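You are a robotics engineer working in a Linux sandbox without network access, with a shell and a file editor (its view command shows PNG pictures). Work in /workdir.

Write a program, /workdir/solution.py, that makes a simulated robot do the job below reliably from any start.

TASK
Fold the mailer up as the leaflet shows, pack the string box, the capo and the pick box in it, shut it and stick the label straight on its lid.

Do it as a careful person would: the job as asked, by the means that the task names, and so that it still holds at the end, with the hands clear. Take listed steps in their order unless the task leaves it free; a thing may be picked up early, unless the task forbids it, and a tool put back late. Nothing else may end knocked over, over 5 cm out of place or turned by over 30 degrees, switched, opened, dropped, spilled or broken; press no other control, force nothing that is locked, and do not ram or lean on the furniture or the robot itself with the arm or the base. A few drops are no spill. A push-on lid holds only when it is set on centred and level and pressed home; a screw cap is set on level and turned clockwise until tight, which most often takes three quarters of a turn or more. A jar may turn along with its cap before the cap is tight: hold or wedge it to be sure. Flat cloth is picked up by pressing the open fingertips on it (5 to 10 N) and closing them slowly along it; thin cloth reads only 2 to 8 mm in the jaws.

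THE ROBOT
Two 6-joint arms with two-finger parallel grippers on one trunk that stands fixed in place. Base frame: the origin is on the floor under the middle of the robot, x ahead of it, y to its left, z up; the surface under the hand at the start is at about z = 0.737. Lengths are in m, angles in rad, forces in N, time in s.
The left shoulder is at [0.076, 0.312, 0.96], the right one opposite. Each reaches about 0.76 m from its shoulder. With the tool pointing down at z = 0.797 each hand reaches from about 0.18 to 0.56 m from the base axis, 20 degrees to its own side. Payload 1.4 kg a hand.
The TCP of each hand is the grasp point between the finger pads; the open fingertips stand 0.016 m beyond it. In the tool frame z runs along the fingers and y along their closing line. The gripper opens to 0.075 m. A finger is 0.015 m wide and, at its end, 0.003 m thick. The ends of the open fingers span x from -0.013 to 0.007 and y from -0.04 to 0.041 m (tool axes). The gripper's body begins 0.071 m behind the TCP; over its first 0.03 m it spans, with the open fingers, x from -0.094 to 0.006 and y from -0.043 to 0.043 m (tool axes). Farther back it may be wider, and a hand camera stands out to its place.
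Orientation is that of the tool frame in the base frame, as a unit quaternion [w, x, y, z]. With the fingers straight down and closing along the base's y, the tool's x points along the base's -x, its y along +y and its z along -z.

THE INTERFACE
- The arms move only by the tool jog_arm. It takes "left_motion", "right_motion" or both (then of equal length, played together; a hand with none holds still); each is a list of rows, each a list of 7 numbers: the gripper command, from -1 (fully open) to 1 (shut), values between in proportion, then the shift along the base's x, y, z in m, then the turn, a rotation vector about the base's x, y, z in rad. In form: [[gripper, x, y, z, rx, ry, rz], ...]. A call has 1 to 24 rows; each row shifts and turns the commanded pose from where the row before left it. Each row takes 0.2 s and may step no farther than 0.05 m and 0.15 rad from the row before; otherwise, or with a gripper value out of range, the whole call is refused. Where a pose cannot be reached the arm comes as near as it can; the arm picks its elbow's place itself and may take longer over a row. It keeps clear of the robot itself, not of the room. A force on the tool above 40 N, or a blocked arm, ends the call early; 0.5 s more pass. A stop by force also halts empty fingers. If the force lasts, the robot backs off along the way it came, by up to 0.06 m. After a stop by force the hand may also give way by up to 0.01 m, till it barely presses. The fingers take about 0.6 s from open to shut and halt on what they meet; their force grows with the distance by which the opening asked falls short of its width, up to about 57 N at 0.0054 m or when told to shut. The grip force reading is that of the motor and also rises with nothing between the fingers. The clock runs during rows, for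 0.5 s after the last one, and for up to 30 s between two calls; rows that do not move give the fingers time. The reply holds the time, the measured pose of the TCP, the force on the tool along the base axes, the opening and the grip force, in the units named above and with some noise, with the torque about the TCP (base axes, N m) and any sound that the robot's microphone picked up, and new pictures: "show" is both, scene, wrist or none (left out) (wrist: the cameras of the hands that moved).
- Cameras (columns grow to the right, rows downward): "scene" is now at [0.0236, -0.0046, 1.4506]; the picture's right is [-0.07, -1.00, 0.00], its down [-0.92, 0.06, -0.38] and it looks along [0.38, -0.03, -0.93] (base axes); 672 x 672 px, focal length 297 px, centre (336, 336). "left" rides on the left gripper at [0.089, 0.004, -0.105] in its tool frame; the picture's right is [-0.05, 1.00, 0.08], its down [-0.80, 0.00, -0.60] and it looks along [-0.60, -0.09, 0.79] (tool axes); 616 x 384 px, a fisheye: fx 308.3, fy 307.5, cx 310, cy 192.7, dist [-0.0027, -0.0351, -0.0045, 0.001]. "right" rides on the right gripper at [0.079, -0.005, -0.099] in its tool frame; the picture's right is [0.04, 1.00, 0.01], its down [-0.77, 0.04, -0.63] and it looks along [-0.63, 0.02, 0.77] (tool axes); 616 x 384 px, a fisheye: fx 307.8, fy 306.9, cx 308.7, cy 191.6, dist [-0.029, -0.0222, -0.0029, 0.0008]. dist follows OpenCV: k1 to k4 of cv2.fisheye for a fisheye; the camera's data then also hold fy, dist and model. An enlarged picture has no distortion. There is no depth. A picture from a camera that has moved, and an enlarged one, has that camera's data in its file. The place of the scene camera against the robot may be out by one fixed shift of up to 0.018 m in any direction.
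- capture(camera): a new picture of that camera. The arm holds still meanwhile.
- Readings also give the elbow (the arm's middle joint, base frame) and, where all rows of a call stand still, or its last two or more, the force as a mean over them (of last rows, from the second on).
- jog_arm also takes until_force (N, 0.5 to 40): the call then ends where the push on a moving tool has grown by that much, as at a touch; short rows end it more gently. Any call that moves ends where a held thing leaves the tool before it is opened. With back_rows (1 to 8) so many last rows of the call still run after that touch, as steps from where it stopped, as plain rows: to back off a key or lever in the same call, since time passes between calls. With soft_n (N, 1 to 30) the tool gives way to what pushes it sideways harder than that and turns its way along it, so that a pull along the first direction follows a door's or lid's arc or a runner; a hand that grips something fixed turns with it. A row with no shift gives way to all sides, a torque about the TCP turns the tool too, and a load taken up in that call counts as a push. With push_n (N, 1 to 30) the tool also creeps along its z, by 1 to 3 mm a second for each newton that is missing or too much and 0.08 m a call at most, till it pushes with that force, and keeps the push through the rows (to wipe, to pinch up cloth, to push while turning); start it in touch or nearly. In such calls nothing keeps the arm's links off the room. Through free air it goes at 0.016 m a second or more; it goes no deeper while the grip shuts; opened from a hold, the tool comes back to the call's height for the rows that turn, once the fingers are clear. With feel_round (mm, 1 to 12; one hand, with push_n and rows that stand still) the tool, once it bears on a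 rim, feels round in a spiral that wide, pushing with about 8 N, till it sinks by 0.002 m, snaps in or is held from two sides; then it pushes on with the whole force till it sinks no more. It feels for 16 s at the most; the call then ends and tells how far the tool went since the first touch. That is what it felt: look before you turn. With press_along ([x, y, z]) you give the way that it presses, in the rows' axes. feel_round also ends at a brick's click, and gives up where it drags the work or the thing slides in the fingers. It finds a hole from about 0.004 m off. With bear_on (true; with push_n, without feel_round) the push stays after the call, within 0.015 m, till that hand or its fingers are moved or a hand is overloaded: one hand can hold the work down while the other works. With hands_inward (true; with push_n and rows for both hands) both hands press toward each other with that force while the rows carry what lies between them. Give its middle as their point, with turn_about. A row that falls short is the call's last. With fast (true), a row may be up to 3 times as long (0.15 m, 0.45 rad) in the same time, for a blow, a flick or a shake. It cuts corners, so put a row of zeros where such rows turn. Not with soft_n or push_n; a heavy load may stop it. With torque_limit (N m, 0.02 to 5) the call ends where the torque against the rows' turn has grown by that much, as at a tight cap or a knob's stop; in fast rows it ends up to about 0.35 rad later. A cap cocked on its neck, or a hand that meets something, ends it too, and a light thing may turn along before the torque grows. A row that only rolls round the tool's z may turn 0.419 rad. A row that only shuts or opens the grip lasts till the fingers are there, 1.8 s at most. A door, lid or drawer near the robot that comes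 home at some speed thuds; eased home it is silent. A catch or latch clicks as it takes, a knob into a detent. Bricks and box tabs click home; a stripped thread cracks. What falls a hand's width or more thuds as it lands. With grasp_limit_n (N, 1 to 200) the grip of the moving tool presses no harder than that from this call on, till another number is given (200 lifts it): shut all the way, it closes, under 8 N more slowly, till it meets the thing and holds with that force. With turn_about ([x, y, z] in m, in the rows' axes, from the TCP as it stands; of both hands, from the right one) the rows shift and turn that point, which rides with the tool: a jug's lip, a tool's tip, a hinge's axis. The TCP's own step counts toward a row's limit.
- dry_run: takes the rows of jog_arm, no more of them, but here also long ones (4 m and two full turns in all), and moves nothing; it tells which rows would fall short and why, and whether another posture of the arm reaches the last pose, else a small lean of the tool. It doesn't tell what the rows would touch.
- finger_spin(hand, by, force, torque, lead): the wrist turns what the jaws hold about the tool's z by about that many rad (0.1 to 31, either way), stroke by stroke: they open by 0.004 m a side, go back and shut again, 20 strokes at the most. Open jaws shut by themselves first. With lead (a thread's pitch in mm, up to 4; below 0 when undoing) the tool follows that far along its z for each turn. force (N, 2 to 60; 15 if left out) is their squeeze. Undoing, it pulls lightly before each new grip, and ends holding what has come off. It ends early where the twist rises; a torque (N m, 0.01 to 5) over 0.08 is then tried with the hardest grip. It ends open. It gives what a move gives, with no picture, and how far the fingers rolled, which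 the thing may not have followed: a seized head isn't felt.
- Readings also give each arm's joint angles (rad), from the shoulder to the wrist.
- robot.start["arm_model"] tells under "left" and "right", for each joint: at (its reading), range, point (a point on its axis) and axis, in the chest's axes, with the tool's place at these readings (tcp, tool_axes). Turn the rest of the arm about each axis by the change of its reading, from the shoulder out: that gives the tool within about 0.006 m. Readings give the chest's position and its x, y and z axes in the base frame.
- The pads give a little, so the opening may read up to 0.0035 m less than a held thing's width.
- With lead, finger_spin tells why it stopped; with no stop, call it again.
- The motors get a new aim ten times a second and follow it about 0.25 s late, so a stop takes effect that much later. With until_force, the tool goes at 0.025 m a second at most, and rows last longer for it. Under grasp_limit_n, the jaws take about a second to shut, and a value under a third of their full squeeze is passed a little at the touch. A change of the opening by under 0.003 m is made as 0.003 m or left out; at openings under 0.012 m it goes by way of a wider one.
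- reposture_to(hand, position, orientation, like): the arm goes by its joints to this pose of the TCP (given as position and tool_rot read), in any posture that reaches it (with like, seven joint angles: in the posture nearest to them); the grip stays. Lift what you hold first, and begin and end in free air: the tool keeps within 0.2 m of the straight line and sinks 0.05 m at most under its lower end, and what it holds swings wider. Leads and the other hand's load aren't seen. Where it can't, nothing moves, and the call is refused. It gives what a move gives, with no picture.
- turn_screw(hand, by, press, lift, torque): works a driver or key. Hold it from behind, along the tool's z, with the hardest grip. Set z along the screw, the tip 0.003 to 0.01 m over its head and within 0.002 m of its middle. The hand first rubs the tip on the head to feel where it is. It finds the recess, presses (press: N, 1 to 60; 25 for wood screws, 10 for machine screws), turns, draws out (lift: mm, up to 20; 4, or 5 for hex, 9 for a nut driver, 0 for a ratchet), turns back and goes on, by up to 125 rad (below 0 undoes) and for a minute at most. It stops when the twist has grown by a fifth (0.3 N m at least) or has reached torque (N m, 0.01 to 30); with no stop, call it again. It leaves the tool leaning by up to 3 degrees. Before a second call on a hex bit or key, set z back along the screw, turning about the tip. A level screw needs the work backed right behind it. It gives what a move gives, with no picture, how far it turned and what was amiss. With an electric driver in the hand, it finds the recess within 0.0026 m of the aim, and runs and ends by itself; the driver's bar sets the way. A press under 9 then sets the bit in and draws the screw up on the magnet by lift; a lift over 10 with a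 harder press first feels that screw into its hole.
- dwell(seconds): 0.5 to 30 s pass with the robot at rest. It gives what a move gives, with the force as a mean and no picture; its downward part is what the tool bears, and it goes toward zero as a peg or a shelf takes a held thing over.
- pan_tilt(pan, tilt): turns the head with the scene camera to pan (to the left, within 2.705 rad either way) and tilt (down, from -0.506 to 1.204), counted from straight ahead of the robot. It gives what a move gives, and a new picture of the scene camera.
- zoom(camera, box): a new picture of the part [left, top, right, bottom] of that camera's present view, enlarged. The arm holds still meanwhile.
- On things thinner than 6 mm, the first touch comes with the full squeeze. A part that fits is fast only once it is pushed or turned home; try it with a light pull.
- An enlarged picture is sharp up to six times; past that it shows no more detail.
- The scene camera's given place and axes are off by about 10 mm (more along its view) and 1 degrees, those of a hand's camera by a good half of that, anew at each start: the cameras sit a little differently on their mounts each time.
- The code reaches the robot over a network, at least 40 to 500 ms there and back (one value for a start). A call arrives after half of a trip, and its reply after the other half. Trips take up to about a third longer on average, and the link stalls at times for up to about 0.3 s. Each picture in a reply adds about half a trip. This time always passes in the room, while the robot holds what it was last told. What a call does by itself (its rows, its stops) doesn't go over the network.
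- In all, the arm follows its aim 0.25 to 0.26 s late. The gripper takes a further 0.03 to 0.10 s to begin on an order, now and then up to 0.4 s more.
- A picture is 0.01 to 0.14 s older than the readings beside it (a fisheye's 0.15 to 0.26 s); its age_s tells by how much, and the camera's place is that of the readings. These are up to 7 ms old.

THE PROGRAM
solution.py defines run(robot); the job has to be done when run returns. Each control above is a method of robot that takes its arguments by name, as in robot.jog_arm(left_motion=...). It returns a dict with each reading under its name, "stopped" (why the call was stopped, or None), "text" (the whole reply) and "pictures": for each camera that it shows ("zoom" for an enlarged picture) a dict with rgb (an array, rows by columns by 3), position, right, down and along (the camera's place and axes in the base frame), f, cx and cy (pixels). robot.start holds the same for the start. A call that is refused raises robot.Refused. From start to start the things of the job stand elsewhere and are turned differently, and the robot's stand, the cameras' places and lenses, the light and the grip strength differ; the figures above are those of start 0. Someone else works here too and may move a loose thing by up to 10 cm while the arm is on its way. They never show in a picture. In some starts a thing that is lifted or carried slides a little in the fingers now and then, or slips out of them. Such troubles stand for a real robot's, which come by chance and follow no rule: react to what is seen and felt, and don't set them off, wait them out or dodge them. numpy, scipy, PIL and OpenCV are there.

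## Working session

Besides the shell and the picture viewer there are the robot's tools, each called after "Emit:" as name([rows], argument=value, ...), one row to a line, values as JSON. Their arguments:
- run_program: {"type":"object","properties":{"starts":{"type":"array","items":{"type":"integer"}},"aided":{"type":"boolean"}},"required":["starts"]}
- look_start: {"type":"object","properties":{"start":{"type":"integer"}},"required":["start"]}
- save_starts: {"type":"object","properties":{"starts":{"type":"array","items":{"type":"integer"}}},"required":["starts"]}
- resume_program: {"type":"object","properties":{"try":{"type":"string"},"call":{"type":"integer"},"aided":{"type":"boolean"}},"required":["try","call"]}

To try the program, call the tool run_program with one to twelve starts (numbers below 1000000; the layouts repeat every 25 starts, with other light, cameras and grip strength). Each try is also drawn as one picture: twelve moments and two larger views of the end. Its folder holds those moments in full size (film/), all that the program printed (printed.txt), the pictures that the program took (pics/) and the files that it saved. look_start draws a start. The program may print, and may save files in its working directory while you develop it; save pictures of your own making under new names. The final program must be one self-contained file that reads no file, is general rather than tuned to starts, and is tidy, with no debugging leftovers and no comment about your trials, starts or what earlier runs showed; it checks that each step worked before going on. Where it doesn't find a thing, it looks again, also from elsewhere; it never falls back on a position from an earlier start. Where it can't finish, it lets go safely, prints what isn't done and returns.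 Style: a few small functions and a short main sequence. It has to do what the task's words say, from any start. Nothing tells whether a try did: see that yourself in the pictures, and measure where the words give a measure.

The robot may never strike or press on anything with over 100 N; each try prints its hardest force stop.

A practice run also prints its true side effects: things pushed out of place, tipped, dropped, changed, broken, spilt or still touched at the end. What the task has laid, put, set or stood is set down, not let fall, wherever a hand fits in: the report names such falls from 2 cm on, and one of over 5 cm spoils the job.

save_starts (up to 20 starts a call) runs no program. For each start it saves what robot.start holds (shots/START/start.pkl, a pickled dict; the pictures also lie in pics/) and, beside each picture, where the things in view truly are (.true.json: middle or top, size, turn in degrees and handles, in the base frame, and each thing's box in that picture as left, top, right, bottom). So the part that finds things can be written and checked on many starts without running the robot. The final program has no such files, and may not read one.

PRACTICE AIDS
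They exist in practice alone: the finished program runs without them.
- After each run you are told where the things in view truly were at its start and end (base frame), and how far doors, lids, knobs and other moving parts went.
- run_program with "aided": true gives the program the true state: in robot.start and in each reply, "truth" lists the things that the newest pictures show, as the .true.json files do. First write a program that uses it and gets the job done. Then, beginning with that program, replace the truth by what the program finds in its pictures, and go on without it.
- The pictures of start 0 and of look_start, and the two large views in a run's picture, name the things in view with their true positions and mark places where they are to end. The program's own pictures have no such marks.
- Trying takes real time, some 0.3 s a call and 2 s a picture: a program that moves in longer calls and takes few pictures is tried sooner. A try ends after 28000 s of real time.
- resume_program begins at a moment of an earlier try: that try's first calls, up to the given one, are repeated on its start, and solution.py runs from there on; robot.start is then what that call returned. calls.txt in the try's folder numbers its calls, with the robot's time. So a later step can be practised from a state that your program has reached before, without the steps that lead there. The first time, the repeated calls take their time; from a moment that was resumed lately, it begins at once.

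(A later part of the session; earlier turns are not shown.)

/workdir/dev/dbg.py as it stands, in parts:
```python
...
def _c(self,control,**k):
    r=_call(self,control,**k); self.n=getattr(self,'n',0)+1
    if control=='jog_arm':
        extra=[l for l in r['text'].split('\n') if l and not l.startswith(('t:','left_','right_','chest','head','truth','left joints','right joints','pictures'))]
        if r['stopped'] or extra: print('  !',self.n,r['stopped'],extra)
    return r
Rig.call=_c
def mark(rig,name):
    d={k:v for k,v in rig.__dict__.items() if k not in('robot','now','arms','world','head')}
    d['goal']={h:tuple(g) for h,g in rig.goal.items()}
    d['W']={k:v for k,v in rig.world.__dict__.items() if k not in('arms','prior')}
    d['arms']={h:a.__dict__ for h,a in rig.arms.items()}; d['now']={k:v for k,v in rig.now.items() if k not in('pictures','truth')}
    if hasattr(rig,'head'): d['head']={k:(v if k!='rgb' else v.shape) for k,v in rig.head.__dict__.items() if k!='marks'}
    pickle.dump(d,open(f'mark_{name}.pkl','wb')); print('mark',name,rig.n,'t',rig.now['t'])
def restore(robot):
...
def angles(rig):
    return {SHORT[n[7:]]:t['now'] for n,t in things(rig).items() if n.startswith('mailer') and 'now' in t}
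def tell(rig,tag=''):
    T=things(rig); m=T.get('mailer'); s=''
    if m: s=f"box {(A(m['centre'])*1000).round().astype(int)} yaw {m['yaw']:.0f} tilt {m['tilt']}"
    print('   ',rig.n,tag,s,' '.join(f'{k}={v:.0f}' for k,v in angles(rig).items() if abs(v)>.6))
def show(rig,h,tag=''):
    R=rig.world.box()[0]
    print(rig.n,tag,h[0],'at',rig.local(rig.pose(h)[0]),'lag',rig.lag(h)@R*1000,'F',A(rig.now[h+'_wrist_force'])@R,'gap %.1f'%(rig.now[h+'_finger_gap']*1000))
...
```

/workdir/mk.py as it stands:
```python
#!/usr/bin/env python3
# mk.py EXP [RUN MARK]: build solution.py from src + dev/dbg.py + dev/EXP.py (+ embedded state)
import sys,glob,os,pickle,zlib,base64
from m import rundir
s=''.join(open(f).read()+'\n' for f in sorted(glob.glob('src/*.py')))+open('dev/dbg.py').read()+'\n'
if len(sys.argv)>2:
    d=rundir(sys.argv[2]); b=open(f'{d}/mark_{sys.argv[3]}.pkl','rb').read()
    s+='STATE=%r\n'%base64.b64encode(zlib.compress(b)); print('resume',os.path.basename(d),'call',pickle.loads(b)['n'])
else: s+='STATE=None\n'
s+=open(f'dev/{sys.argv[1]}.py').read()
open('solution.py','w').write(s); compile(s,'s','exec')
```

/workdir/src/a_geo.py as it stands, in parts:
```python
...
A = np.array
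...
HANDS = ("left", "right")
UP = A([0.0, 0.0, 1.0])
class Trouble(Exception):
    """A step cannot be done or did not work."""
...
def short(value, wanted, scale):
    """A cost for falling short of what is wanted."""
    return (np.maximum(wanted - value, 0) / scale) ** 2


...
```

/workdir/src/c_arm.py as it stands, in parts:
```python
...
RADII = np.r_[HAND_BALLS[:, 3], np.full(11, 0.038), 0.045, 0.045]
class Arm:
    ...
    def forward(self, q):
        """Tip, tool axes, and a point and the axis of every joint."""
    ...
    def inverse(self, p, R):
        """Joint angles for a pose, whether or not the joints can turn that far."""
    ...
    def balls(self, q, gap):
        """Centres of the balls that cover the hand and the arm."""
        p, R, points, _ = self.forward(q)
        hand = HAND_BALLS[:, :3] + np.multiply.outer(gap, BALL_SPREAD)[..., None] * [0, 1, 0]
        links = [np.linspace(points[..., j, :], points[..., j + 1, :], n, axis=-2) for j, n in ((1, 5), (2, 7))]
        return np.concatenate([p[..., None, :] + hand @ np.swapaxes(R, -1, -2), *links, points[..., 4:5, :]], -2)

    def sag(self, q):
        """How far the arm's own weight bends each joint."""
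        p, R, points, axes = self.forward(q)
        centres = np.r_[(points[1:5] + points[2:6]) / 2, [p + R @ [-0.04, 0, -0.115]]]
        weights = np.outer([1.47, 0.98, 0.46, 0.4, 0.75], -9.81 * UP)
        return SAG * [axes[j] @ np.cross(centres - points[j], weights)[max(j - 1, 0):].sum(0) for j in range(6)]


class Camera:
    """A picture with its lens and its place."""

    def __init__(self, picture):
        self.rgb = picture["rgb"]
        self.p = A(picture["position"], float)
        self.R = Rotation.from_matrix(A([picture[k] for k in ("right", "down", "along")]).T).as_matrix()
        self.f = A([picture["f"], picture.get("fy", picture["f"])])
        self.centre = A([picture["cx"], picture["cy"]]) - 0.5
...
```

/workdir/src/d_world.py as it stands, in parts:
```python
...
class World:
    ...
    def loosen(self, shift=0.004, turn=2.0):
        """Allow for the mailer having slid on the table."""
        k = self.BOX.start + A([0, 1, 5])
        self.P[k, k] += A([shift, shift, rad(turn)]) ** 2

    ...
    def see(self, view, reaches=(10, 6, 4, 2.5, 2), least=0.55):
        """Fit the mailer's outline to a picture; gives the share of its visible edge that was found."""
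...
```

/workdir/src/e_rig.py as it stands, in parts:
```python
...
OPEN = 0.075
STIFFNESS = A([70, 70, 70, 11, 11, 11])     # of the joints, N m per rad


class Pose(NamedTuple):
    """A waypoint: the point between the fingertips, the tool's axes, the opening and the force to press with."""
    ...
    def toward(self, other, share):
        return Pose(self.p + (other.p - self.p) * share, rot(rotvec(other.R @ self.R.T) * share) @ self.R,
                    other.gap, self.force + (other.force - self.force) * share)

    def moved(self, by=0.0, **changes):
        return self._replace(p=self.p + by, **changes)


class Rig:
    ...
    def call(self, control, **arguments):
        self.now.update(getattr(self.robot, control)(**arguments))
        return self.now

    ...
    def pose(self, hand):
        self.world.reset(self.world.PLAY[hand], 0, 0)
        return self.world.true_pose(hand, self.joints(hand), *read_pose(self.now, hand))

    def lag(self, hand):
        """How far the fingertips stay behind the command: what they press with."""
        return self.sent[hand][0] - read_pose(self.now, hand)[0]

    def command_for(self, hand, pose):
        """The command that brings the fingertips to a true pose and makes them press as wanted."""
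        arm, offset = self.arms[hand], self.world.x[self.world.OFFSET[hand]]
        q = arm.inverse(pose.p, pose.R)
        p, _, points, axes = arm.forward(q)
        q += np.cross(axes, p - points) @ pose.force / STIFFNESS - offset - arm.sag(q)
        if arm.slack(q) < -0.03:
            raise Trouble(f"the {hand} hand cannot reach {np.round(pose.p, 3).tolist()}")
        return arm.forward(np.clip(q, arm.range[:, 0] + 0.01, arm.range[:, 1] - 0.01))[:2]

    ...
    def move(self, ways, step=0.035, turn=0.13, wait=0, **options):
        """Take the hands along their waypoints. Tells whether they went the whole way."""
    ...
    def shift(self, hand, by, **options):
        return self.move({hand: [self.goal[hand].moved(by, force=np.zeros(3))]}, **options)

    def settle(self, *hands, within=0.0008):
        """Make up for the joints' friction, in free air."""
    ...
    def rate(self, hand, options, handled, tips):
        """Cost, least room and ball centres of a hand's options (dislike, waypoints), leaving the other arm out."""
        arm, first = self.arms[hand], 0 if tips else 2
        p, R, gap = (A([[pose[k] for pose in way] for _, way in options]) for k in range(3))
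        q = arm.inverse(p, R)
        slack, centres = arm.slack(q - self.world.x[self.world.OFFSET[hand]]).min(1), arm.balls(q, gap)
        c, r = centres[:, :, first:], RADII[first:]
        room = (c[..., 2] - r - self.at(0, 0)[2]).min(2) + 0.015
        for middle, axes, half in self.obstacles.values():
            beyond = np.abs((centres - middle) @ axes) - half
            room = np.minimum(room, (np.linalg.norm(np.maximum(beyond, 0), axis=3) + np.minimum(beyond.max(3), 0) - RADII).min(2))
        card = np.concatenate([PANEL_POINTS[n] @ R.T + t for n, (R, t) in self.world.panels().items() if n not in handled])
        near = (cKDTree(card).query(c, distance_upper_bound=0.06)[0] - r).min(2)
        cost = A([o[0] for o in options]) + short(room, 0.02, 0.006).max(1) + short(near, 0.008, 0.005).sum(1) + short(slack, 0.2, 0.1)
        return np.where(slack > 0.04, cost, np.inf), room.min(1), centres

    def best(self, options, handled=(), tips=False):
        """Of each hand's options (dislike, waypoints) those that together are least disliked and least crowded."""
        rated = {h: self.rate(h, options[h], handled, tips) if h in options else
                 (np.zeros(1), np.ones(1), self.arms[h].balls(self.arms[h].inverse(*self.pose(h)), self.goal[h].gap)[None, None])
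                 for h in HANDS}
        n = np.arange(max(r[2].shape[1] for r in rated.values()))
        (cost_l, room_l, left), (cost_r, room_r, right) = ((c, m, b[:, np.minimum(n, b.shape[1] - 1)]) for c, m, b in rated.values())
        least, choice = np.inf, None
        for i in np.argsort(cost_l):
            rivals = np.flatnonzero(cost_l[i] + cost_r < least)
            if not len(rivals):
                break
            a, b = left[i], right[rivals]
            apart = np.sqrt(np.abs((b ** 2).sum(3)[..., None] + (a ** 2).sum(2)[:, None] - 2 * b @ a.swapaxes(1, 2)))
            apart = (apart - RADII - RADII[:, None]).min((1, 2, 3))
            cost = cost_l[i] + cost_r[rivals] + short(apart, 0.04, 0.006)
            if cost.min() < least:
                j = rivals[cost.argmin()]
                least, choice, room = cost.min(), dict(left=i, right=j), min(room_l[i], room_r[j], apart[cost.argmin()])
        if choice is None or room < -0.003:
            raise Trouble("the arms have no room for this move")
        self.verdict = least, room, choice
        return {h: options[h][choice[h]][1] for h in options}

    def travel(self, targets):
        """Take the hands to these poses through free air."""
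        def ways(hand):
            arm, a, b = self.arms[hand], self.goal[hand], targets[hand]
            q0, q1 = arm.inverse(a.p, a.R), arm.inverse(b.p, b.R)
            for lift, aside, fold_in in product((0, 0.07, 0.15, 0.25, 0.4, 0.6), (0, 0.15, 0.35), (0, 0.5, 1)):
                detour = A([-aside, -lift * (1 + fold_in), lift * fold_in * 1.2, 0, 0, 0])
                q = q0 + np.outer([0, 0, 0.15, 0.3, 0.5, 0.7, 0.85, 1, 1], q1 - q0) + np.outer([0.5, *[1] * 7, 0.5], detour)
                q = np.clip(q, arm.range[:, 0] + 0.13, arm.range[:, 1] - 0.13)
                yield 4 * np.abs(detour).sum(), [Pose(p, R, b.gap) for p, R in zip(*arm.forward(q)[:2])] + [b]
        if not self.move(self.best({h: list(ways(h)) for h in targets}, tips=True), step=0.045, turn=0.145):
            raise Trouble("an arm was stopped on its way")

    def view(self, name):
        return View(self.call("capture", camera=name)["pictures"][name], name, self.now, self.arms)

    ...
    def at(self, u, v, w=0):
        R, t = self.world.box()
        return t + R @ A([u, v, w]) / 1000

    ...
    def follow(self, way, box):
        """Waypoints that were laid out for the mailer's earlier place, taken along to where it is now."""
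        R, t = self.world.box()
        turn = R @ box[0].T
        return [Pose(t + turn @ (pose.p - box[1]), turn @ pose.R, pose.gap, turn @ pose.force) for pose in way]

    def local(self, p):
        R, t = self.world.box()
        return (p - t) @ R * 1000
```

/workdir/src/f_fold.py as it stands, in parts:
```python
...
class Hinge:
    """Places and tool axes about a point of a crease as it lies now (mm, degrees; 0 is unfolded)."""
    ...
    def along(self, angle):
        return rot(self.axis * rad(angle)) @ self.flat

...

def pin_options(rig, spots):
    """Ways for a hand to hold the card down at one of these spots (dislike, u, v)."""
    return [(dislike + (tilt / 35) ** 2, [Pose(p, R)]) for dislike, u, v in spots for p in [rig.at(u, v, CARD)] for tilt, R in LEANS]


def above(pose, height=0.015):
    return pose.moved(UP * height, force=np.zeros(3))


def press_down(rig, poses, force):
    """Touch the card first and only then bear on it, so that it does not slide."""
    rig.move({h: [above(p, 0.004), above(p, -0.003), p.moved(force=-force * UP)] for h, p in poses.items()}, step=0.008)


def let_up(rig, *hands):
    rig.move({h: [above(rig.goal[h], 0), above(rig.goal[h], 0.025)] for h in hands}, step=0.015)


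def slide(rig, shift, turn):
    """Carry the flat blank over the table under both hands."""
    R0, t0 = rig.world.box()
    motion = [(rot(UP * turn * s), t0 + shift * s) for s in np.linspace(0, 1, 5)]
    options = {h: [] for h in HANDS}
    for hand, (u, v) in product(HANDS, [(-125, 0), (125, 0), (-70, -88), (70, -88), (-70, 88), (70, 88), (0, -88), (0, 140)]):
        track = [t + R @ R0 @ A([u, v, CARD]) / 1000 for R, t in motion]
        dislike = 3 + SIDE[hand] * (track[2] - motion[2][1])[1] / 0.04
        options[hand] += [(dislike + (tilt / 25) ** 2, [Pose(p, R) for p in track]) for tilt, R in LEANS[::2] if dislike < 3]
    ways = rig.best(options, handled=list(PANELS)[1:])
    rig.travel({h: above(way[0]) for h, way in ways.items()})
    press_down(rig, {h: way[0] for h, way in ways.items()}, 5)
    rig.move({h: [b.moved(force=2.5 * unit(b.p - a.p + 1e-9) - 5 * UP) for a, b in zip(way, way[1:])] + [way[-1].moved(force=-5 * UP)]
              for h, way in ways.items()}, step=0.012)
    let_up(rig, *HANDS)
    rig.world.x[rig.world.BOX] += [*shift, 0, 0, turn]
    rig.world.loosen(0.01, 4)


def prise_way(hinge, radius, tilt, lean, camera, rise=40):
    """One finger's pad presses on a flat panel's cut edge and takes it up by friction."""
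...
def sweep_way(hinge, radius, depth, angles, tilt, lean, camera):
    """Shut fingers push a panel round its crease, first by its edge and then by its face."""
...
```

View /tmp/a.png

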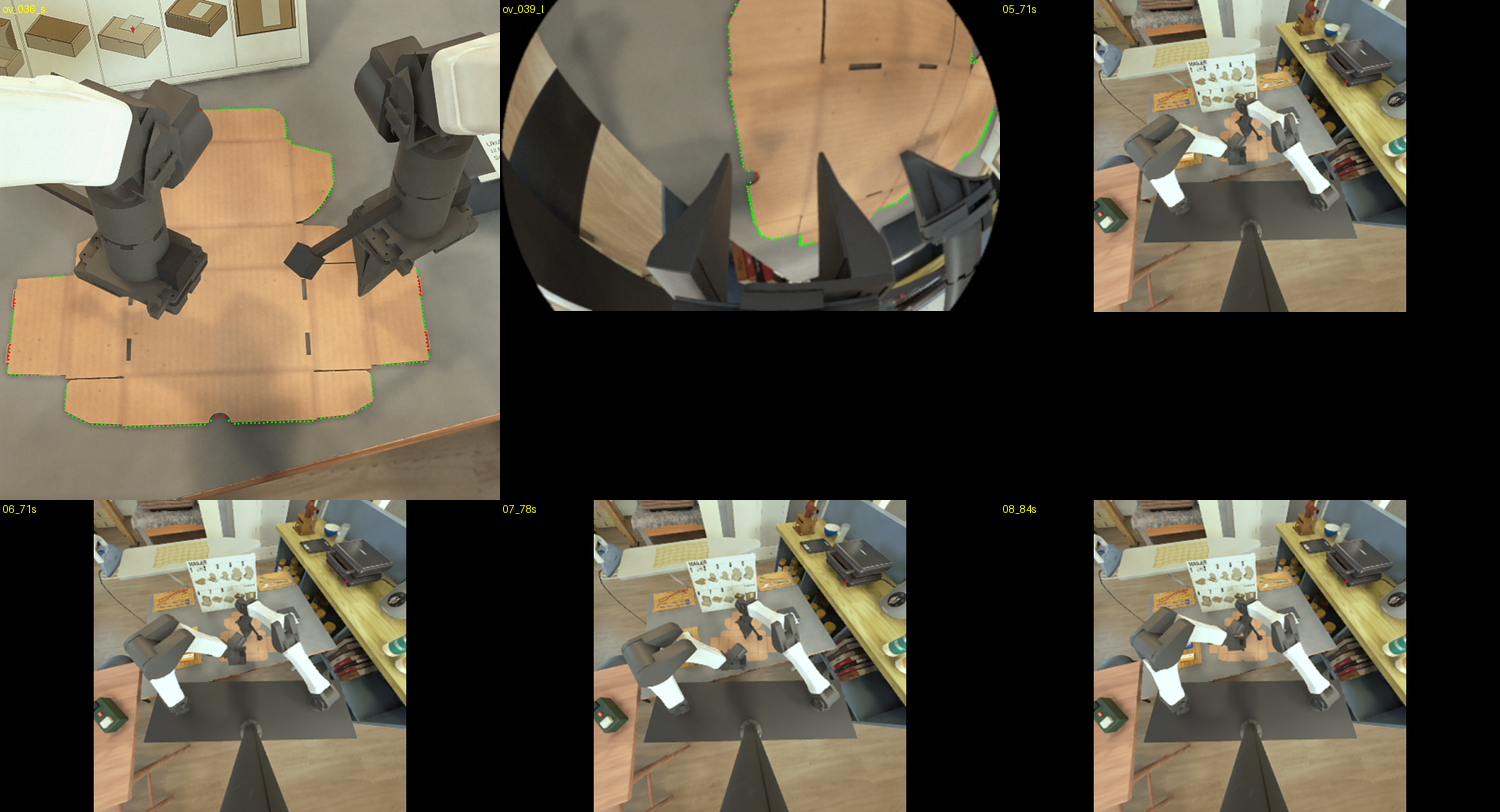

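```bash
cd /workdir && cat > dev/x7.py <<'E'
def run(robot):
    rig=restore(robot); w=rig.world; L,R=HANDS
    rig.shift(L,UP*.02)
    for tilt,lean,f in((20,15,5),(20,0,5),(10,0,7)):
        way=prise_way(Hinge(rig,'front',-40),55,tilt,lean,1); rig.move({L:way[:1]})
        box=w.box(); v=rig.view(L); w.loosen(); print(tilt,lean,f,w.see(v),w.x[w.BOX]*1000); way=rig.follow(way,box)
        way=way[:4]+[p.moved(force=p.force*[f/5,f/5,1]) for p in way[4:]]
        rig.move({L:way[:2]}); rig.settle(L,within=.0012)
        def tip():
            p,Rr=rig.pose(L); return min((rig.local(p+s*Rr[:,1]*.025) for s in(1,-1)),key=lambda x:x[1])
        for ps in(way[2:4],way[4:5],[way[4].toward(way[5],.5)],way[5:6],[way[5].toward(way[6],.5)],way[6:7],way[7:8]):
            rig.move({L:ps},step=.004); rig.view(L); print(tip(),'F',A(rig.now['left_wrist_force'])@w.box()[0],end=''); tell(rig)
        rig.move({L:way[:1]})
E
./mk.py x7 024 prised && python3 dev/mock.py 13 | tail -1
```

```text
resume 024_start13 call 46
mock calls 56 t 30.199999999999992
```

Emit:
resume_program(try="024_start13", call=46, aided=true)

```text
start 13: the program ran to its end; ended at 130 s after 62 calls; force stops 0; side effects: pa mailer is still touched; picture: runs/025_start13/film.png
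truly, at the start (base frame, m): mailer middle [0.399, 0.083, 0.751], turned -89.0 degrees; string box middle [0.335, 0.376, 0.764], turned -79.0 degrees; mailer inside top [0.403, 0.083, 0.753], turned -89.0 degrees; capo middle [0.419, 0.398, 0.765], turned -76.0 degrees; pick box middle [0.491, 0.401, 0.765], turned -145.0 degrees; label middle [0.572, -0.274, 0.825], turned -74.0 degrees; mailer right front ear middle [0.313, -0.04, 0.751], turned to -0.0 degrees (shut 90.0, open 0.0); mailer left inner wall middle [0.397, 0.27, 0.751], turned to 0.0 degrees (shut 90.0, open 0.0); mailer left wall top middle [0.398, 0.24, 0.751], turned to 0.0 degrees (shut 90.0, open 0.0); mailer front wall middle [0.31, 0.082, 0.751], turned to 0.0 degrees (shut 90.0, open 0.0); mailer left front ear middle [0.31, 0.204, 0.751], turned to -0.0 degrees (shut 90.0, open 0.0); mailer left outer wall middle [0.398, 0.209, 0.751], turned to 0.0 degrees (shut 90.0, open 0.0); spares tray middle [0.419, 0.398, 0.755], turned -76.0 degrees; mailer right outer wall middle [0.4, -0.043, 0.751], turned to 0.0 degrees (shut 90.0, open 0.0); mailer right wall top middle [0.401, -0.074, 0.751], turned to 0.0 degrees (shut 90.0, open 0.0); mailer right inner wall middle [0.401, -0.104, 0.751], turned to 0.0 degrees (shut 90.0, open 0.0)
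truly, at the end (base frame, m): mailer middle [0.435, 0.041, 0.751], turned -93.0 degrees; string box middle [0.335, 0.376, 0.764], turned -79.0 degrees; mailer inside top [0.439, 0.04, 0.753], turned -93.0 degrees; capo middle [0.419, 0.398, 0.765], turned -76.0 degrees; pick box middle [0.491, 0.401, 0.765], turned -145.0 degrees; label middle [0.572, -0.274, 0.825], turned -74.0 degrees; mailer front wall middle [0.346, 0.045, 0.751], turned to 0.1 degrees (shut 90.0, open 0.0); mailer back wall middle [0.524, 0.036, 0.751], turned to 0.0 degrees (shut 90.0, open 0.0); mailer left front ear middle [0.354, 0.167, 0.751], turned to 0.0 degrees (shut 90.0, open 0.0); mailer right back ear middle [0.516, -0.086, 0.751], turned to 0.0 degrees (shut 90.0, open 0.0); mailer right outer wall middle [0.428, -0.085, 0.751], turned to 0.0 degrees (shut 90.0, open 0.0); mailer lid middle [0.611, 0.031, 0.751], turned to -0.0 degrees (shut 90.0, open 0.0); mailer left outer wall middle [0.441, 0.166, 0.751], turned to 0.0 degrees (shut 90.0, open 0.0); mailer right wall top middle [0.426, -0.116, 0.751], turned to 0.1 degrees (shut 90.0, open 0.0); mailer left back ear middle [0.529, 0.158, 0.751], turned to 0.1 degrees (shut 90.0, open 0.0); mailer right front ear middle [0.34, -0.077, 0.751], turned to 0.0 degrees (shut 90.0, open 0.0)
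truly, parts that move: mailer right front ear turns from 90 (shut) to 0 (open) degrees: -0 at the start, -0 to -0 on the way, 0 at the end; mailer left inner wall turns from 90 (shut) to 0 (open) degrees: 0 at the start, 0 to 0 on the way, -0 at the end; mailer left wall top turns from 90 (shut) to 0 (open) degrees: 0 at the start, 0 to 0.1 on the way, 0.1 at the end; mailer front wall turns from 90 (shut) to 0 (open) degrees: 0 at the start, 0 to 4.5 on the way, 0.1 at the end; mailer left front ear turns from 90 (shut) to 0 (open) degrees: -0 at the start, -0 to -0 on the way, 0 at the end; mailer left outer wall turns from 90 (shut) to 0 (open) degrees: 0 at the start, 0 to 0 on the way, 0 at the end; mailer right outer wall turns from 90 (shut) to 0 (open) degrees: 0 at the start, 0 to 0.1 on the way, 0 at the end; mailer right wall top turns from 90 (shut) to 0 (open) degrees: 0 at the start, 0 to 0.1 on the way, 0.1 at the end
20 15 5 0.9802631578947368 [  423.1    35.9   751.3     0.      0.  -1593.3]
[ -40.1 -119.4    2.7] F [-0.3  0.5  3.3]    53  box [427  40 751] yaw -90 tilt 0 front=1
[ -40.3 -114.9    3.2] F [-1.3 -5.3  4.5]    55  box [427  40 751] yaw -90 tilt 0 
[ -40.4 -114.3    3.5] F [-0.3 -4.8 -0.5]    57  box [427  40 751] yaw -90 tilt 0 front=1
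[-33.  -88.1  19. ] F [ 0.1 -0.5  0.3]    59  box [428  40 751] yaw -91 tilt 0 front=1
[-33.1 -79.7  23.8] F [-0.9 -0.4  0.2]    61  box [428  40 751] yaw -91 tilt 0 front=1
[-34.4 -79.   26. ] F [1.  0.6 0.9]    63  box [428  40 751] yaw -91 tilt 0 front=1
[-37.7 -81.2  28.9] F [-0.2  0.3  0.8]    65  box [428  40 751] yaw -91 tilt 0 front=1
20 0 5 0.9668508287292817 [  423.6    35.    751.4     0.      0.  -1606.4]
[ -40.8 -119.2    0.7] F [-0.5 -2.   4.5]    73  box [428  40 751] yaw -91 tilt 0 front=1
[ -39.4 -113.4    1.6] F [-0.4 -5.   1.5]    75  box [428  40 751] yaw -91 tilt 0 front=1
[ -39.1 -113.3    1.6] F [-0.3 -3.8  0. ]    77  box [428  40 751] yaw -91 tilt 0 front=1
[ -39.6 -113.     5.2] F [-0.3 -5.7 -1.2]    79  box [428  40 751] yaw -91 tilt 0 front=4
[-33.8 -89.8  13.4] F [-0.   0.4  0. ]    81  box [428  40 751] yaw -91 tilt 0 front=1
[-33.3 -88.9  13.4] F [-0.4  0.7  0. ]    83  box [428  40 751] yaw -91 tilt 0 front=1
[-33.3 -88.9  13.4] F [-0.5 -0.7  0.7]    85  box [428  40 751] yaw -91 tilt 0 front=1
10 0 7 0.9714285714285714 [  424.7    35.4   751.5     0.      0.  -1606.5]
[ -39.4 -116.5    0.5] F [ 0.8 -3.5  9.6]    95  box [428  40 751] yaw -91 tilt 0 front=1
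[ -39.3 -112.5    1.3] F [ 0.5 -8.6  8.1]    97  box [428  40 751] yaw -91 tilt 0 
[ -39.5 -112.6    0.8] F [-0.4 -7.6  4.2]    99  box [428  40 751] yaw -91 tilt 0 
[ -43.2 -106.2    1. ] F [-1.6 -5.7  0.9]    101  box [435  41 751] yaw -93 tilt 0 
[ -43.5 -105.5    1. ] F [-0.7 -3.7  0.8]    103  box [435  41 751] yaw -93 tilt 0 
[ -43.5 -105.4    1. ] F [-1.1 -4.1  0.2]    105  box [435  41 751] yaw -93 tilt 0 
[ -43.6 -105.3    1. ] F [-0.5 -5.1 -0.2]    107  box [435  41 751] yaw -93 tilt 0
```

```bash
cd /workdir && cat > dev/x7.py <<'E'
def run(robot):
    rig=restore(robot); w=rig.world; L,R=HANDS
    rig.shift(L,UP*.02)
    rig.move({R:[rig.goal[R].moved(force=-26*UP)]},step=.008); show(rig,R)
    def tip():
        p,Rr=rig.pose(L); return min((rig.local(p+s*Rr[:,1]*rig.goal[L].gap/2) for s in(1,-1)),key=lambda x:x[1])
    def st(ps,step=.004):
        rig.move({L:ps},step=step); rig.view(L); print(tip(),'F',A(rig.now['left_wrist_force'])@w.box()[0],'lag',rig.lag(L)@w.box()[0]*1000,end=''); tell(rig)
    for tilt,lean,f in((30,0,7),(20,0,11),(12,0,12)):
        H=Hinge(rig,'front',-30); way=prise_way(H,55,tilt,lean,1); rig.move({L:way[:1]})
        box=w.box(); v=rig.view(L); w.loosen(); print(tilt,lean,f,w.see(v),w.x[w.BOX]*1000); way=rig.follow(way,box); H=Hinge(rig,'front',-30)
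        rig.move({L:way[:2]}); rig.settle(L,within=.0012)
        P=way[4]; up=lambda a,fz:P.moved(H.at(54,a)-H.at(54,0),force=-f*H.along(a)+fz*H.along(a+90))
        st(way[2:4]+[up(0,-1.5)])
        for a,fz in((2,.5),(5,1.5),(10,2.5),(20,3),(35,3)):
            st([up(a,fz)])
            if angles(rig).get('front',0)<a/4 and tip()[2]>6: break
        rig.move({L:[P.moved(H.at(75,5)-H.at(54,0),force=np.zeros(3))]}); rig.view(L); tell(rig,'free')
        if angles(rig).get('front',0)>4: break
        rig.shift(L,UP*.02)
    mark(rig,'prised')
    if angles(rig).get('front',0)>4:
        way=sweep_way(Hinge(rig,'front',-40),55,10,[14,30,50,70,90,110,130,150],25,5,1)
        st(way[:2])
        for p in way[2:]: st([p],.01)
        rig.call('dwell',seconds=4); st([way[-1]])
        for p in way[-2:3:-1]: st([p],.01)
E
./mk.py x7 024 prised && python3 dev/mock.py 13 | tail -1
```

```text
resume 024_start13 call 46
mock calls 33 t 23.099999999999994
```

Emit:
resume_program(try="024_start13", call=46, aided=true)

```text
start 13: the program ran to its end; ended at 115 s after 46 calls; force stops 0; side effects: pa mailer is still touched; picture: runs/026_start13/film.png
truly, at the start (base frame, m): mailer middle [0.399, 0.083, 0.751], turned -89.0 degrees; string box middle [0.335, 0.376, 0.764], turned -79.0 degrees; mailer inside top [0.403, 0.083, 0.753], turned -89.0 degrees; capo middle [0.419, 0.398, 0.765], turned -76.0 degrees; pick box middle [0.491, 0.401, 0.765], turned -145.0 degrees; label middle [0.572, -0.274, 0.825], turned -74.0 degrees; mailer right front ear middle [0.313, -0.04, 0.751], turned to -0.0 degrees (shut 90.0, open 0.0); mailer left inner wall middle [0.397, 0.27, 0.751], turned to 0.0 degrees (shut 90.0, open 0.0); mailer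 left wall top middle [0.398, 0.24, 0.751], turned to 0.0 degrees (shut 90.0, open 0.0); mailer front wall middle [0.31, 0.082, 0.751], turned to 0.0 degrees (shut 90.0, open 0.0); mailer left front ear middle [0.31, 0.204, 0.751], turned to -0.0 degrees (shut 90.0, open 0.0); mailer left outer wall middle [0.398, 0.209, 0.751], turned to 0.0 degrees (shut 90.0, open 0.0); spares tray middle [0.419, 0.398, 0.755], turned -76.0 degrees; mailer right outer wall middle [0.4, -0.043, 0.751], turned to 0.0 degrees (shut 90.0, open 0.0); mailer right wall top middle [0.401, -0.074, 0.751], turned to 0.0 degrees (shut 90.0, open 0.0); mailer right inner wall middle [0.401, -0.104, 0.751], turned to 0.0 degrees (shut 90.0, open 0.0)
truly, at the end (base frame, m): mailer middle [0.427, 0.04, 0.751], turned -90.0 degrees; string box middle [0.335, 0.376, 0.764], turned -79.0 degrees; mailer inside top [0.431, 0.04, 0.753], turned -90.0 degrees; capo middle [0.419, 0.398, 0.765], turned -76.0 degrees; pick box middle [0.491, 0.401, 0.765], turned -145.0 degrees; label middle [0.572, -0.274, 0.825], turned -74.0 degrees; mailer back wall middle [0.516, 0.039, 0.751], turned to 0.0 degrees (shut 90.0, open 0.0); mailer front wall middle [0.338, 0.04, 0.752], turned to 1.0 degrees (shut 90.0, open 0.0); mailer left front ear middle [0.339, 0.162, 0.752], turned to 0.0 degrees (shut 90.0, open 0.0); mailer right back ear middle [0.514, -0.083, 0.751], turned to 0.0 degrees (shut 90.0, open 0.0); mailer right outer wall middle [0.426, -0.086, 0.751], turned to 0.0 degrees (shut 90.0, open 0.0); mailer lid middle [0.603, 0.039, 0.751], turned to -0.0 degrees (shut 90.0, open 0.0); mailer right wall top middle [0.426, -0.117, 0.751], turned to 0.1 degrees (shut 90.0, open 0.0); mailer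 left back ear middle [0.515, 0.162, 0.751], turned to 0.1 degrees (shut 90.0, open 0.0); mailer left outer wall middle [0.427, 0.166, 0.751], turned to 0.0 degrees (shut 90.0, open 0.0); mailer right front ear middle [0.339, -0.082, 0.752], turned to 0.0 degrees (shut 90.0, open 0.0)
truly, parts that move: mailer right front ear turns from 90 (shut) to 0 (open) degrees: -0 at the start, -0 to -0 on the way, 0 at the end; mailer left inner wall turns from 90 (shut) to 0 (open) degrees: 0 at the start, 0 to 0 on the way, 0 at the end; mailer left wall top turns from 90 (shut) to 0 (open) degrees: 0 at the start, 0 to 0 on the way, 0 at the end; mailer front wall turns from 90 (shut) to 0 (open) degrees: 0 at the start, 0 to 1 on the way, 1 at the end; mailer left front ear turns from 90 (shut) to 0 (open) degrees: -0 at the start, -0 to -0 on the way, 0 at the end; mailer left outer wall turns from 90 (shut) to 0 (open) degrees: 0 at the start, 0 to 0 on the way, 0 at the end; mailer right outer wall turns from 90 (shut) to 0 (open) degrees: 0 at the start, 0 to 0.1 on the way, 0 at the end; mailer right wall top turns from 90 (shut) to 0 (open) degrees: 0 at the start, 0 to 0.1 on the way, 0.1 at the end
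3. ] F [ 0.2  0.3 -0.9] lag [0. 0. 0.]    73  box [427  40 751] yaw -90 tilt 0 front=1
  ! 74 None ['left hand out of reach, approached as far as the arm can: row 1 (row 1: the arm would meet the other arm; short by 0.003 m and 0.0 rad)']
[ -20.9 -109.5   33. ] F [-0.2  0.4 -0.8] lag [0. 0. 0.]    75  box [427  40 751] yaw -90 tilt 0 front=1
  ! 76 None ['left hand out of reach, approached as far as the arm can: row 2 (row 2: the arm would meet the other arm; short by 0.003 m and 0.0 rad)']
[ -20.9 -109.5   33. ] F [ 1.4  0.  -0.2] lag [0. 0. 0.]    77  box [427  40 751] yaw -90 tilt 0 front=1
  ! 78 None ['left hand out of reach, approached as far as the arm can: row 1 (row 1: the arm would meet the other arm; short by 0.013 m and 0.087 rad)']
    79 free box [427  40 751] yaw -90 tilt 0 front=1
  ! 80 None ['left hand out of reach, approached as far as the arm can: row 1 (row 1: the arm would meet the other arm; short by 0.02 m and 0.0 rad)']
  ! 81 None ['left hand out of reach, approached as far as the arm can: row 1 (row 1: the arm would meet the other arm; short by 0.004 m and 0.105 rad)']
12 0 12 0.9411764705882353 [  423.9    36.1   751.5     0.      0.  -1595.4]
  ! 83 None ['left hand out of reach, approached as far as the arm can: row 1 (row 1: the arm would meet the other arm; short by 0.004 m and 0.105 rad)']
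  ! 84 None ['left hand out of reach, approached as far as the arm can: row 1 (row 1: the arm would meet the other arm; short by 0.003 m and 0.035 rad)']
[ -20.5 -109.5   32.9] F [-0.7 -0.  -0.5] lag [0. 0. 0.]    85  box [427  40 751] yaw -90 tilt 0 front=1
  ! 86 None ['left hand out of reach, approached as far as the arm can: row 3 (row 3: the arm would meet the other arm; short by 0.004 m and 0.017 rad)']
[ -20.5 -109.5   32.9] F [ 0.3 -0.2 -0.7] lag [0. 0. 0.]    87  box [427  40 751] yaw -90 tilt 0 front=1
  ! 88 None ['left hand out of reach, approached as far as the arm can: row 1 (row 1: the arm would meet the other arm; short by 0.003 m and 0.017 rad)']
[ -20.5 -109.5   32.9] F [1.1 0.8 0.8] lag [0. 0. 0.]    89  box [427  40 751] yaw -90 tilt 0 front=1
  ! 90 None ['left hand out of reach, approached as far as the arm can: row 1 (row 1: the arm would meet the other arm; short by 0.011 m and 0.105 rad)']
    91 free box [427  40 751] yaw -90 tilt 0 front=1
  ! 92 None ['left hand out of reach, approached as far as the arm can: row 1 (row 1: the arm would meet the other arm; short by 0.021 m and 0.0 rad)']
mark prised 92 t 114.5
```

```bash
cd /workdir && python3 - <<'E'
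s=open('src/c_arm.py').read()
s=s.replace('''    def sag(self, q):''','''    def give(self, q, force):
        """How much farther the joints must be sent for the fingertips to press with this force."""
        p, _, points, axes = self.forward(q)
        return (np.cross(axes, p[..., None, :] - points) * force[..., None, :]).sum(-1) / STIFFNESS

    def sag(self, q):''').replace("SAG = ","STIFFNESS = A([70, 70, 70, 11, 11, 11])    # of the joints, N m per rad\nSAG = ",1)
open('src/c_arm.py','w').write(s)
s=open('src/e_rig.py').read()
s=s.replace("STIFFNESS = A([70, 70, 70, 11, 11, 11])     # of the joints, N m per rad\n","")
s=s.replace('''        p, _, points, axes = arm.forward(q)
        q += np.cross(axes, p - points) @ pose.force / STIFFNESS - offset - arm.sag(q)''','''        q += arm.give(q, pose.force) - offset - arm.sag(q)''')
s=s.replace('''        p, R, gap = (A([[pose[k] for pose in way] for _, way in options]) for k in range(3))
        q = arm.inverse(p, R)
        slack, centres = arm.slack(q - self.world.x[self.world.OFFSET[hand]]).min(1), arm.balls(q, gap)''','''        p, R, gap, force = (A([[pose[k] for pose in way] for _, way in options]) for k in range(4))
        q = arm.inverse(p, R)
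        sent = q + arm.give(q, force) - self.world.x[self.world.OFFSET[hand]]
        slack, centres = np.minimum(arm.slack(q), arm.slack(sent)).min(1), arm.balls(q, gap)''')
s=s.replace("room.min(1), centres\n","room.min(1), np.stack([centres, arm.balls(sent, gap)], 2)\n")
s=s.replace('''        rated = {h: self.rate(h, options[h], handled, tips) if h in options else
                 (np.zeros(1), np.ones(1), self.arms[h].balls(self.arms[h].inverse(*self.pose(h)), self.goal[h].gap)[None, None])
                 for h in HANDS}''','''        rated = {h: self.rate(h, options[h], handled, tips) if h in options else
                 (np.zeros(1), np.ones(1), self.rate(h, [(0, [self.goal[h]])], handled, tips)[2]) for h in HANDS}''')
s=s.replace('''            apart = np.sqrt(np.abs((b ** 2).sum(3)[..., None] + (a ** 2).sum(2)[:, None] - 2 * b @ a.swapaxes(1, 2)))
            apart = (apart - RADII - RADII[:, None]).min((1, 2, 3))''','''            apart = np.sqrt(np.abs((b ** 2).sum(-1)[..., None] + (a ** 2).sum(-1)[..., None, :] - 2 * b @ a.swapaxes(-1, -2)))
            apart = (apart - RADII - RADII[:, None]).min((1, 2, 3, 4))''')
s=s.replace("rivals = np.flatnonzero(cost_l[i] + cost_r < least)","rivals = np.argsort(cost_r)[:min(120, np.sum(cost_l[i] + cost_r < least))]").replace("for i in np.argsort(cost_l):","for i in np.argsort(cost_l)[:120]:")
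open('src/e_rig.py','w').write(s)
s=open('src/f_fold.py').read()
s=s.replace("def pin_options(rig, spots):","def pin_options(rig, spots, force):").replace("[Pose(p, R)]) for dislike","[Pose(p, R, 0.0, -force * UP)])\n            for dislike")
s=s.replace("def press_down(rig, poses, force):","def press_down(rig, poses):").replace("p.moved(force=-force * UP)] for h, p","p] for h, p")
s=s.replace("[Pose(p, R) for p in track]","[Pose(p, R, 0.0, -5 * UP) for p in track]").replace("ways.items()}, 5)","ways.items()})").replace("[way[-1].moved(force=-5 * UP)]","way[-1:]")
open('src/f_fold.py','w').write(s)
s=open('dev/x7.py').read()
s=s.replace("    rig.move({R:[rig.goal[R].moved(force=-26*UP)]},step=.008); show(rig,R)\n","""    let_up(rig,R); H=Hinge(rig,'front',-30)
    pin=rig.best({L:[(0,[p.moved(force=p.force*2) for p in prise_way(H,55,20,0,1)]+sweep_way(H,55,10,[14,90,150],25,5,1))],R:pin_options(rig,[(abs(u+40)/80,u,v) for u in(10,40,70) for v in(0,20)],25)},handled=['front','fearL','fearR'])[R][0]
    rig.travel({R:above(pin)}); press_down(rig,{R:pin}); show(rig,R)
""")
open('dev/x7.py','w').write(s)
s=open('dev/dbg.py').read()
s=s.replace("        if r['stopped'] or extra: print('  !',self.n,r['stopped'],extra)\n","""        if r['stopped'] or extra:
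            print('  !',self.n,r['stopped'],[e[:12]+'..'+e[-100:] for e in extra]); self.bad=getattr(self,'bad',0)+('reach' in r['text'])
            if self.bad>3: raise SystemExit
""")
open('dev/dbg.py','w').write(s)
E
./mk.py x7 024 prised && python3 dev/mock.py 13 | grep -E "plan|mock|rror"
```

```text
resume 024_start13 call 46Traceback (most recent call last):
  File "/workdir/dev/mock.py", line 38, in <module>
    m=Mock(int(sys.argv[1])); runpy.run_path('/workdir/solution.py')['run'](m); print('mock calls',m.n,'t',m.t)
                              ~~~~~~~~~~~~~~~~~~~~~~~~~~~~~~~~~~~~~~~~~~~~~^^^
  File "/workdir/solution.py", line 896, in run
    pin=rig.best({L:[(0,[p.moved(force=p.force*2) for p in prise_way(H,55,20,0,1)]+sweep_way(H,55,10,[14,90,150],25,5,1))],R:pin_options(rig,[(abs(u+40)/80,u,v) for u in(10,40,70) for v in(0,20)],25)},handled=['front','fearL','fearR'])[R][0]
        ~~~~~~~~^^^^^^^^^^^^^^^^^^^^^^^^^^^^^^^^^^^^^^^^^^^^^^^^^^^^^^^^^^^^^^^^^^^^^^^^^^^^^^^^^^^^^^^^^^^^^^^^^^^^^^^^^^^^^^^^^^^^^^^^^^^^^^^^^^^^^^^^^^^^^^^^^^^^^^^^^^^^^^^^^^^^^^^^^^^^^^^^^^^^^^^^^^^^^^^^^^^^^^^^^^^^^^^^^^^^^^^^^^^
  File "/workdir/solution.py", line 886, in _b
    t=time.process_time(); w=_best(self,options,*a,**k); c,room,ch=self.verdict
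                             ~~~~~^^^^^^^^^^^^^^^^^^^^^
  File "/workdir/solution.py", line 671, in best
    raise Trouble("the arms have no room for this move")
<run_path>.Trouble: the arms have no room for this move
```

Emit:
resume_program(try="024_start13", call=46, aided=true)

```text
start 13: the program crashed; ended at 81 s after 2 calls; force stops 0; side effects: none; picture: runs/027_start13/film.png
truly, at the start (base frame, m): mailer middle [0.399, 0.083, 0.751], turned -89.0 degrees; string box middle [0.335, 0.376, 0.764], turned -79.0 degrees; mailer inside top [0.403, 0.083, 0.753], turned -89.0 degrees; capo middle [0.419, 0.398, 0.765], turned -76.0 degrees; pick box middle [0.491, 0.401, 0.765], turned -145.0 degrees; label middle [0.572, -0.274, 0.825], turned -74.0 degrees; mailer right front ear middle [0.313, -0.04, 0.751], turned to -0.0 degrees (shut 90.0, open 0.0); mailer left inner wall middle [0.397, 0.27, 0.751], turned to 0.0 degrees (shut 90.0, open 0.0); mailer left wall top middle [0.398, 0.24, 0.751], turned to 0.0 degrees (shut 90.0, open 0.0); mailer front wall middle [0.31, 0.082, 0.751], turned to 0.0 degrees (shut 90.0, open 0.0); mailer left front ear middle [0.31, 0.204, 0.751], turned to -0.0 degrees (shut 90.0, open 0.0); mailer left outer wall middle [0.398, 0.209, 0.751], turned to 0.0 degrees (shut 90.0, open 0.0); spares tray middle [0.419, 0.398, 0.755], turned -76.0 degrees; mailer right outer wall middle [0.4, -0.043, 0.751], turned to 0.0 degrees (shut 90.0, open 0.0); mailer right wall top middle [0.401, -0.074, 0.751], turned to 0.0 degrees (shut 90.0, open 0.0); mailer right inner wall middle [0.401, -0.104, 0.751], turned to 0.0 degrees (shut 90.0, open 0.0)
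truly, at the end (base frame, m): mailer middle [0.427, 0.04, 0.751], turned -90.0 degrees; string box middle [0.335, 0.376, 0.764], turned -79.0 degrees; mailer inside top [0.431, 0.04, 0.753], turned -90.0 degrees; capo middle [0.419, 0.398, 0.765], turned -76.0 degrees; pick box middle [0.491, 0.401, 0.765], turned -145.0 degrees; label middle [0.572, -0.274, 0.825], turned -74.0 degrees; mailer back wall middle [0.516, 0.04, 0.751], turned to 0.0 degrees (shut 90.0, open 0.0); mailer front wall middle [0.338, 0.04, 0.752], turned to 0.9 degrees (shut 90.0, open 0.0); mailer left front ear middle [0.339, 0.162, 0.751], turned to 0.0 degrees (shut 90.0, open 0.0); mailer right outer wall middle [0.426, -0.086, 0.751], turned to 0.1 degrees (shut 90.0, open 0.0); mailer right back ear middle [0.514, -0.083, 0.751], turned to 0.0 degrees (shut 90.0, open 0.0); mailer lid middle [0.603, 0.039, 0.751], turned to -0.0 degrees (shut 90.0, open 0.0); mailer right wall top middle [0.426, -0.117, 0.751], turned to 0.1 degrees (shut 90.0, open 0.0); mailer left back ear middle [0.515, 0.162, 0.751], turned to 0.1 degrees (shut 90.0, open 0.0); mailer left outer wall middle [0.427, 0.166, 0.751], turned to 0.0 degrees (shut 90.0, open 0.0); mailer right front ear middle [0.339, -0.082, 0.751], turned to 0.0 degrees (shut 90.0, open 0.0)
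truly, parts that move: mailer right front ear turns from 90 (shut) to 0 (open) degrees: -0 at the start, -0 to -0 on the way, 0 at the end; mailer left inner wall turns from 90 (shut) to 0 (open) degrees: 0 at the start, 0 to 0 on the way, 0 at the end; mailer left wall top turns from 90 (shut) to 0 (open) degrees: 0 at the start, 0 to 0 on the way, 0 at the end; mailer front wall turns from 90 (shut) to 0 (open) degrees: 0 at the start, 0 to 0.9 on the way, 0.9 at the end; mailer left front ear turns from 90 (shut) to 0 (open) degrees: -0 at the start, -0 to -0 on the way, 0 at the end; mailer left outer wall turns from 90 (shut) to 0 (open) degrees: 0 at the start, 0 to 0 on the way, 0 at the end; mailer right outer wall turns from 90 (shut) to 0 (open) degrees: 0 at the start, 0 to 0.1 on the way, 0.1 at the end; mailer right wall top turns from 90 (shut) to 0 (open) degrees: 0 at the start, 0 to 0.1 on the way, 0.1 at the end
Traceback (most recent call last):
  File "solution.py", line 896, in run
    pin=rig.best({L:[(0,[p.moved(force=p.force*2) for p in prise_way(H,55,20,0,1)]+sweep_way(H,55,10,[14,90,150],25,5,1))],R:pin_options(rig,[(abs(u+40)/80,u,v) for u in(10,40,70) for v in(0,20)],25)},handled=['front','fearL','fearR'])[R][0]
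        ~~~~~~~~^^^^^^^^^^^^^^^^^^^^^^^^^^^^^^^^^^^^^^^^^^^^^^^^^^^^^^^^^^^^^^^^^^^^^^^^^^^^^^^^^^^^^^^^^^^^^^^^^^^^^^^^^^^^^^^^^^^^^^^^^^^^^^^^^^^^^^^^^^^^^^^^^^^^^^^^^^^^^^^^^^^^^^^^^^^^^^^^^^^^^^^^^^^^^^^^^^^^^^^^^^^^^^^^^^^^^^^^^^^
  File "solution.py", line 886, in _b
    t=time.process_time(); w=_best(self,options,*a,**k); c,room,ch=self.verdict
                             ~~~~~^^^^^^^^^^^^^^^^^^^^^
  File "solution.py", line 671, in best
    raise Trouble("the arms have no room for this move")
<run_path>.Trouble: the arms have no room for this move
```

```bash
cd /workdir && python3 - <<'E'
def sub(path,a,b,new):
    s=open(path).read(); i=s.index(a); j=s.index(b,i) if b else len(s); open(path,'w').write(s[:i]+new+s[j:])
sub('src/e_rig.py','    def best(','    def travel(','''    def best(self, options, handled=(), tips=False):
        """Of each hand's options (dislike, waypoints) those that together are least disliked and least crowded."""
        one, two = sorted(HANDS, key=lambda h: len(options.get(h, ())))
        (cost1, room1, balls1), (cost2, room2, balls2) = (
            self.rate(h, options[h], handled, tips) if h in options else
            (np.zeros(1), np.ones(1), self.rate(h, [(0, [self.goal[h]])], handled, tips)[2]) for h in (one, two))
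        least, room = np.inf, -1
        for i in np.argsort(cost1)[:30]:
            for rivals in np.array_split(np.argsort(cost2), 1 + len(cost2) // 100):
                rivals = rivals[cost1[i] + cost2[rivals] < least]
                if not len(rivals):
                    break
                apart = distance_apart(balls1[i], balls2[rivals])
                cost = cost1[i] + cost2[rivals] + short(apart, 0.04, 0.006)
                if cost.min() < least:
                    j = rivals[cost.argmin()]
                    least, choice, room = cost.min(), {one: i, two: j}, min(room1[i], room2[j], apart[cost.argmin()])
        if room < -0.003:
            raise Trouble("the arms have no room for this move")
        self.verdict = least, room, choice
        return {h: options[h][choice[h]][1] for h in options}

''')
s=open('src/c_arm.py').read()
s=s.replace('''class Camera:''','''def distance_apart(way, others):
    """The least distance between one arm's balls along a way and the other arm's along each of several ways."""
    use = np.r_[0, 1, 12, 13, 16:len(RADII)]
    steps = np.arange(max(len(way), others.shape[1]))
    a = way[..., use, :].astype(np.float32)[np.minimum(steps, len(way) - 1)]
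    b = others[..., use, :].astype(np.float32)[:, np.minimum(steps, others.shape[1] - 1)]
    square = (b ** 2).sum(-1)[..., None] + (a ** 2).sum(-1)[..., None, :] - b @ (2 * a.swapaxes(-1, -2))
    return (np.sqrt(np.abs(square)) - np.add.outer(RADII[use], RADII[use]).astype(np.float32)).min((1, 2, 3, 4))


class Camera:''')
open('src/c_arm.py','w').write(s)
E
sed -i 's/^    m=Mock(int(sys.argv\[1\])); runpy/    sys.tracebacklimit=3; import traceback; sys.excepthook=lambda t,v,b:print("ERROR",repr(v),[(f.name,f.lineno) for f in traceback.extract_tb(b)][1:])\n&/' dev/mock.py
./mk.py x7 024 prised && python3 dev/mock.py 13 | grep -E "plan|mock|ERR|!"
```

```text
resume 024_start13 call 46
  plan cost 10.8 room 2 0.3s l d0.0 [ -30 -100   31] tilt 20@-90 cam@-180 | r d2.1 [70 20  3] tilt 30@30 cam@-60
mock calls 35 t 27.49999999999999
```

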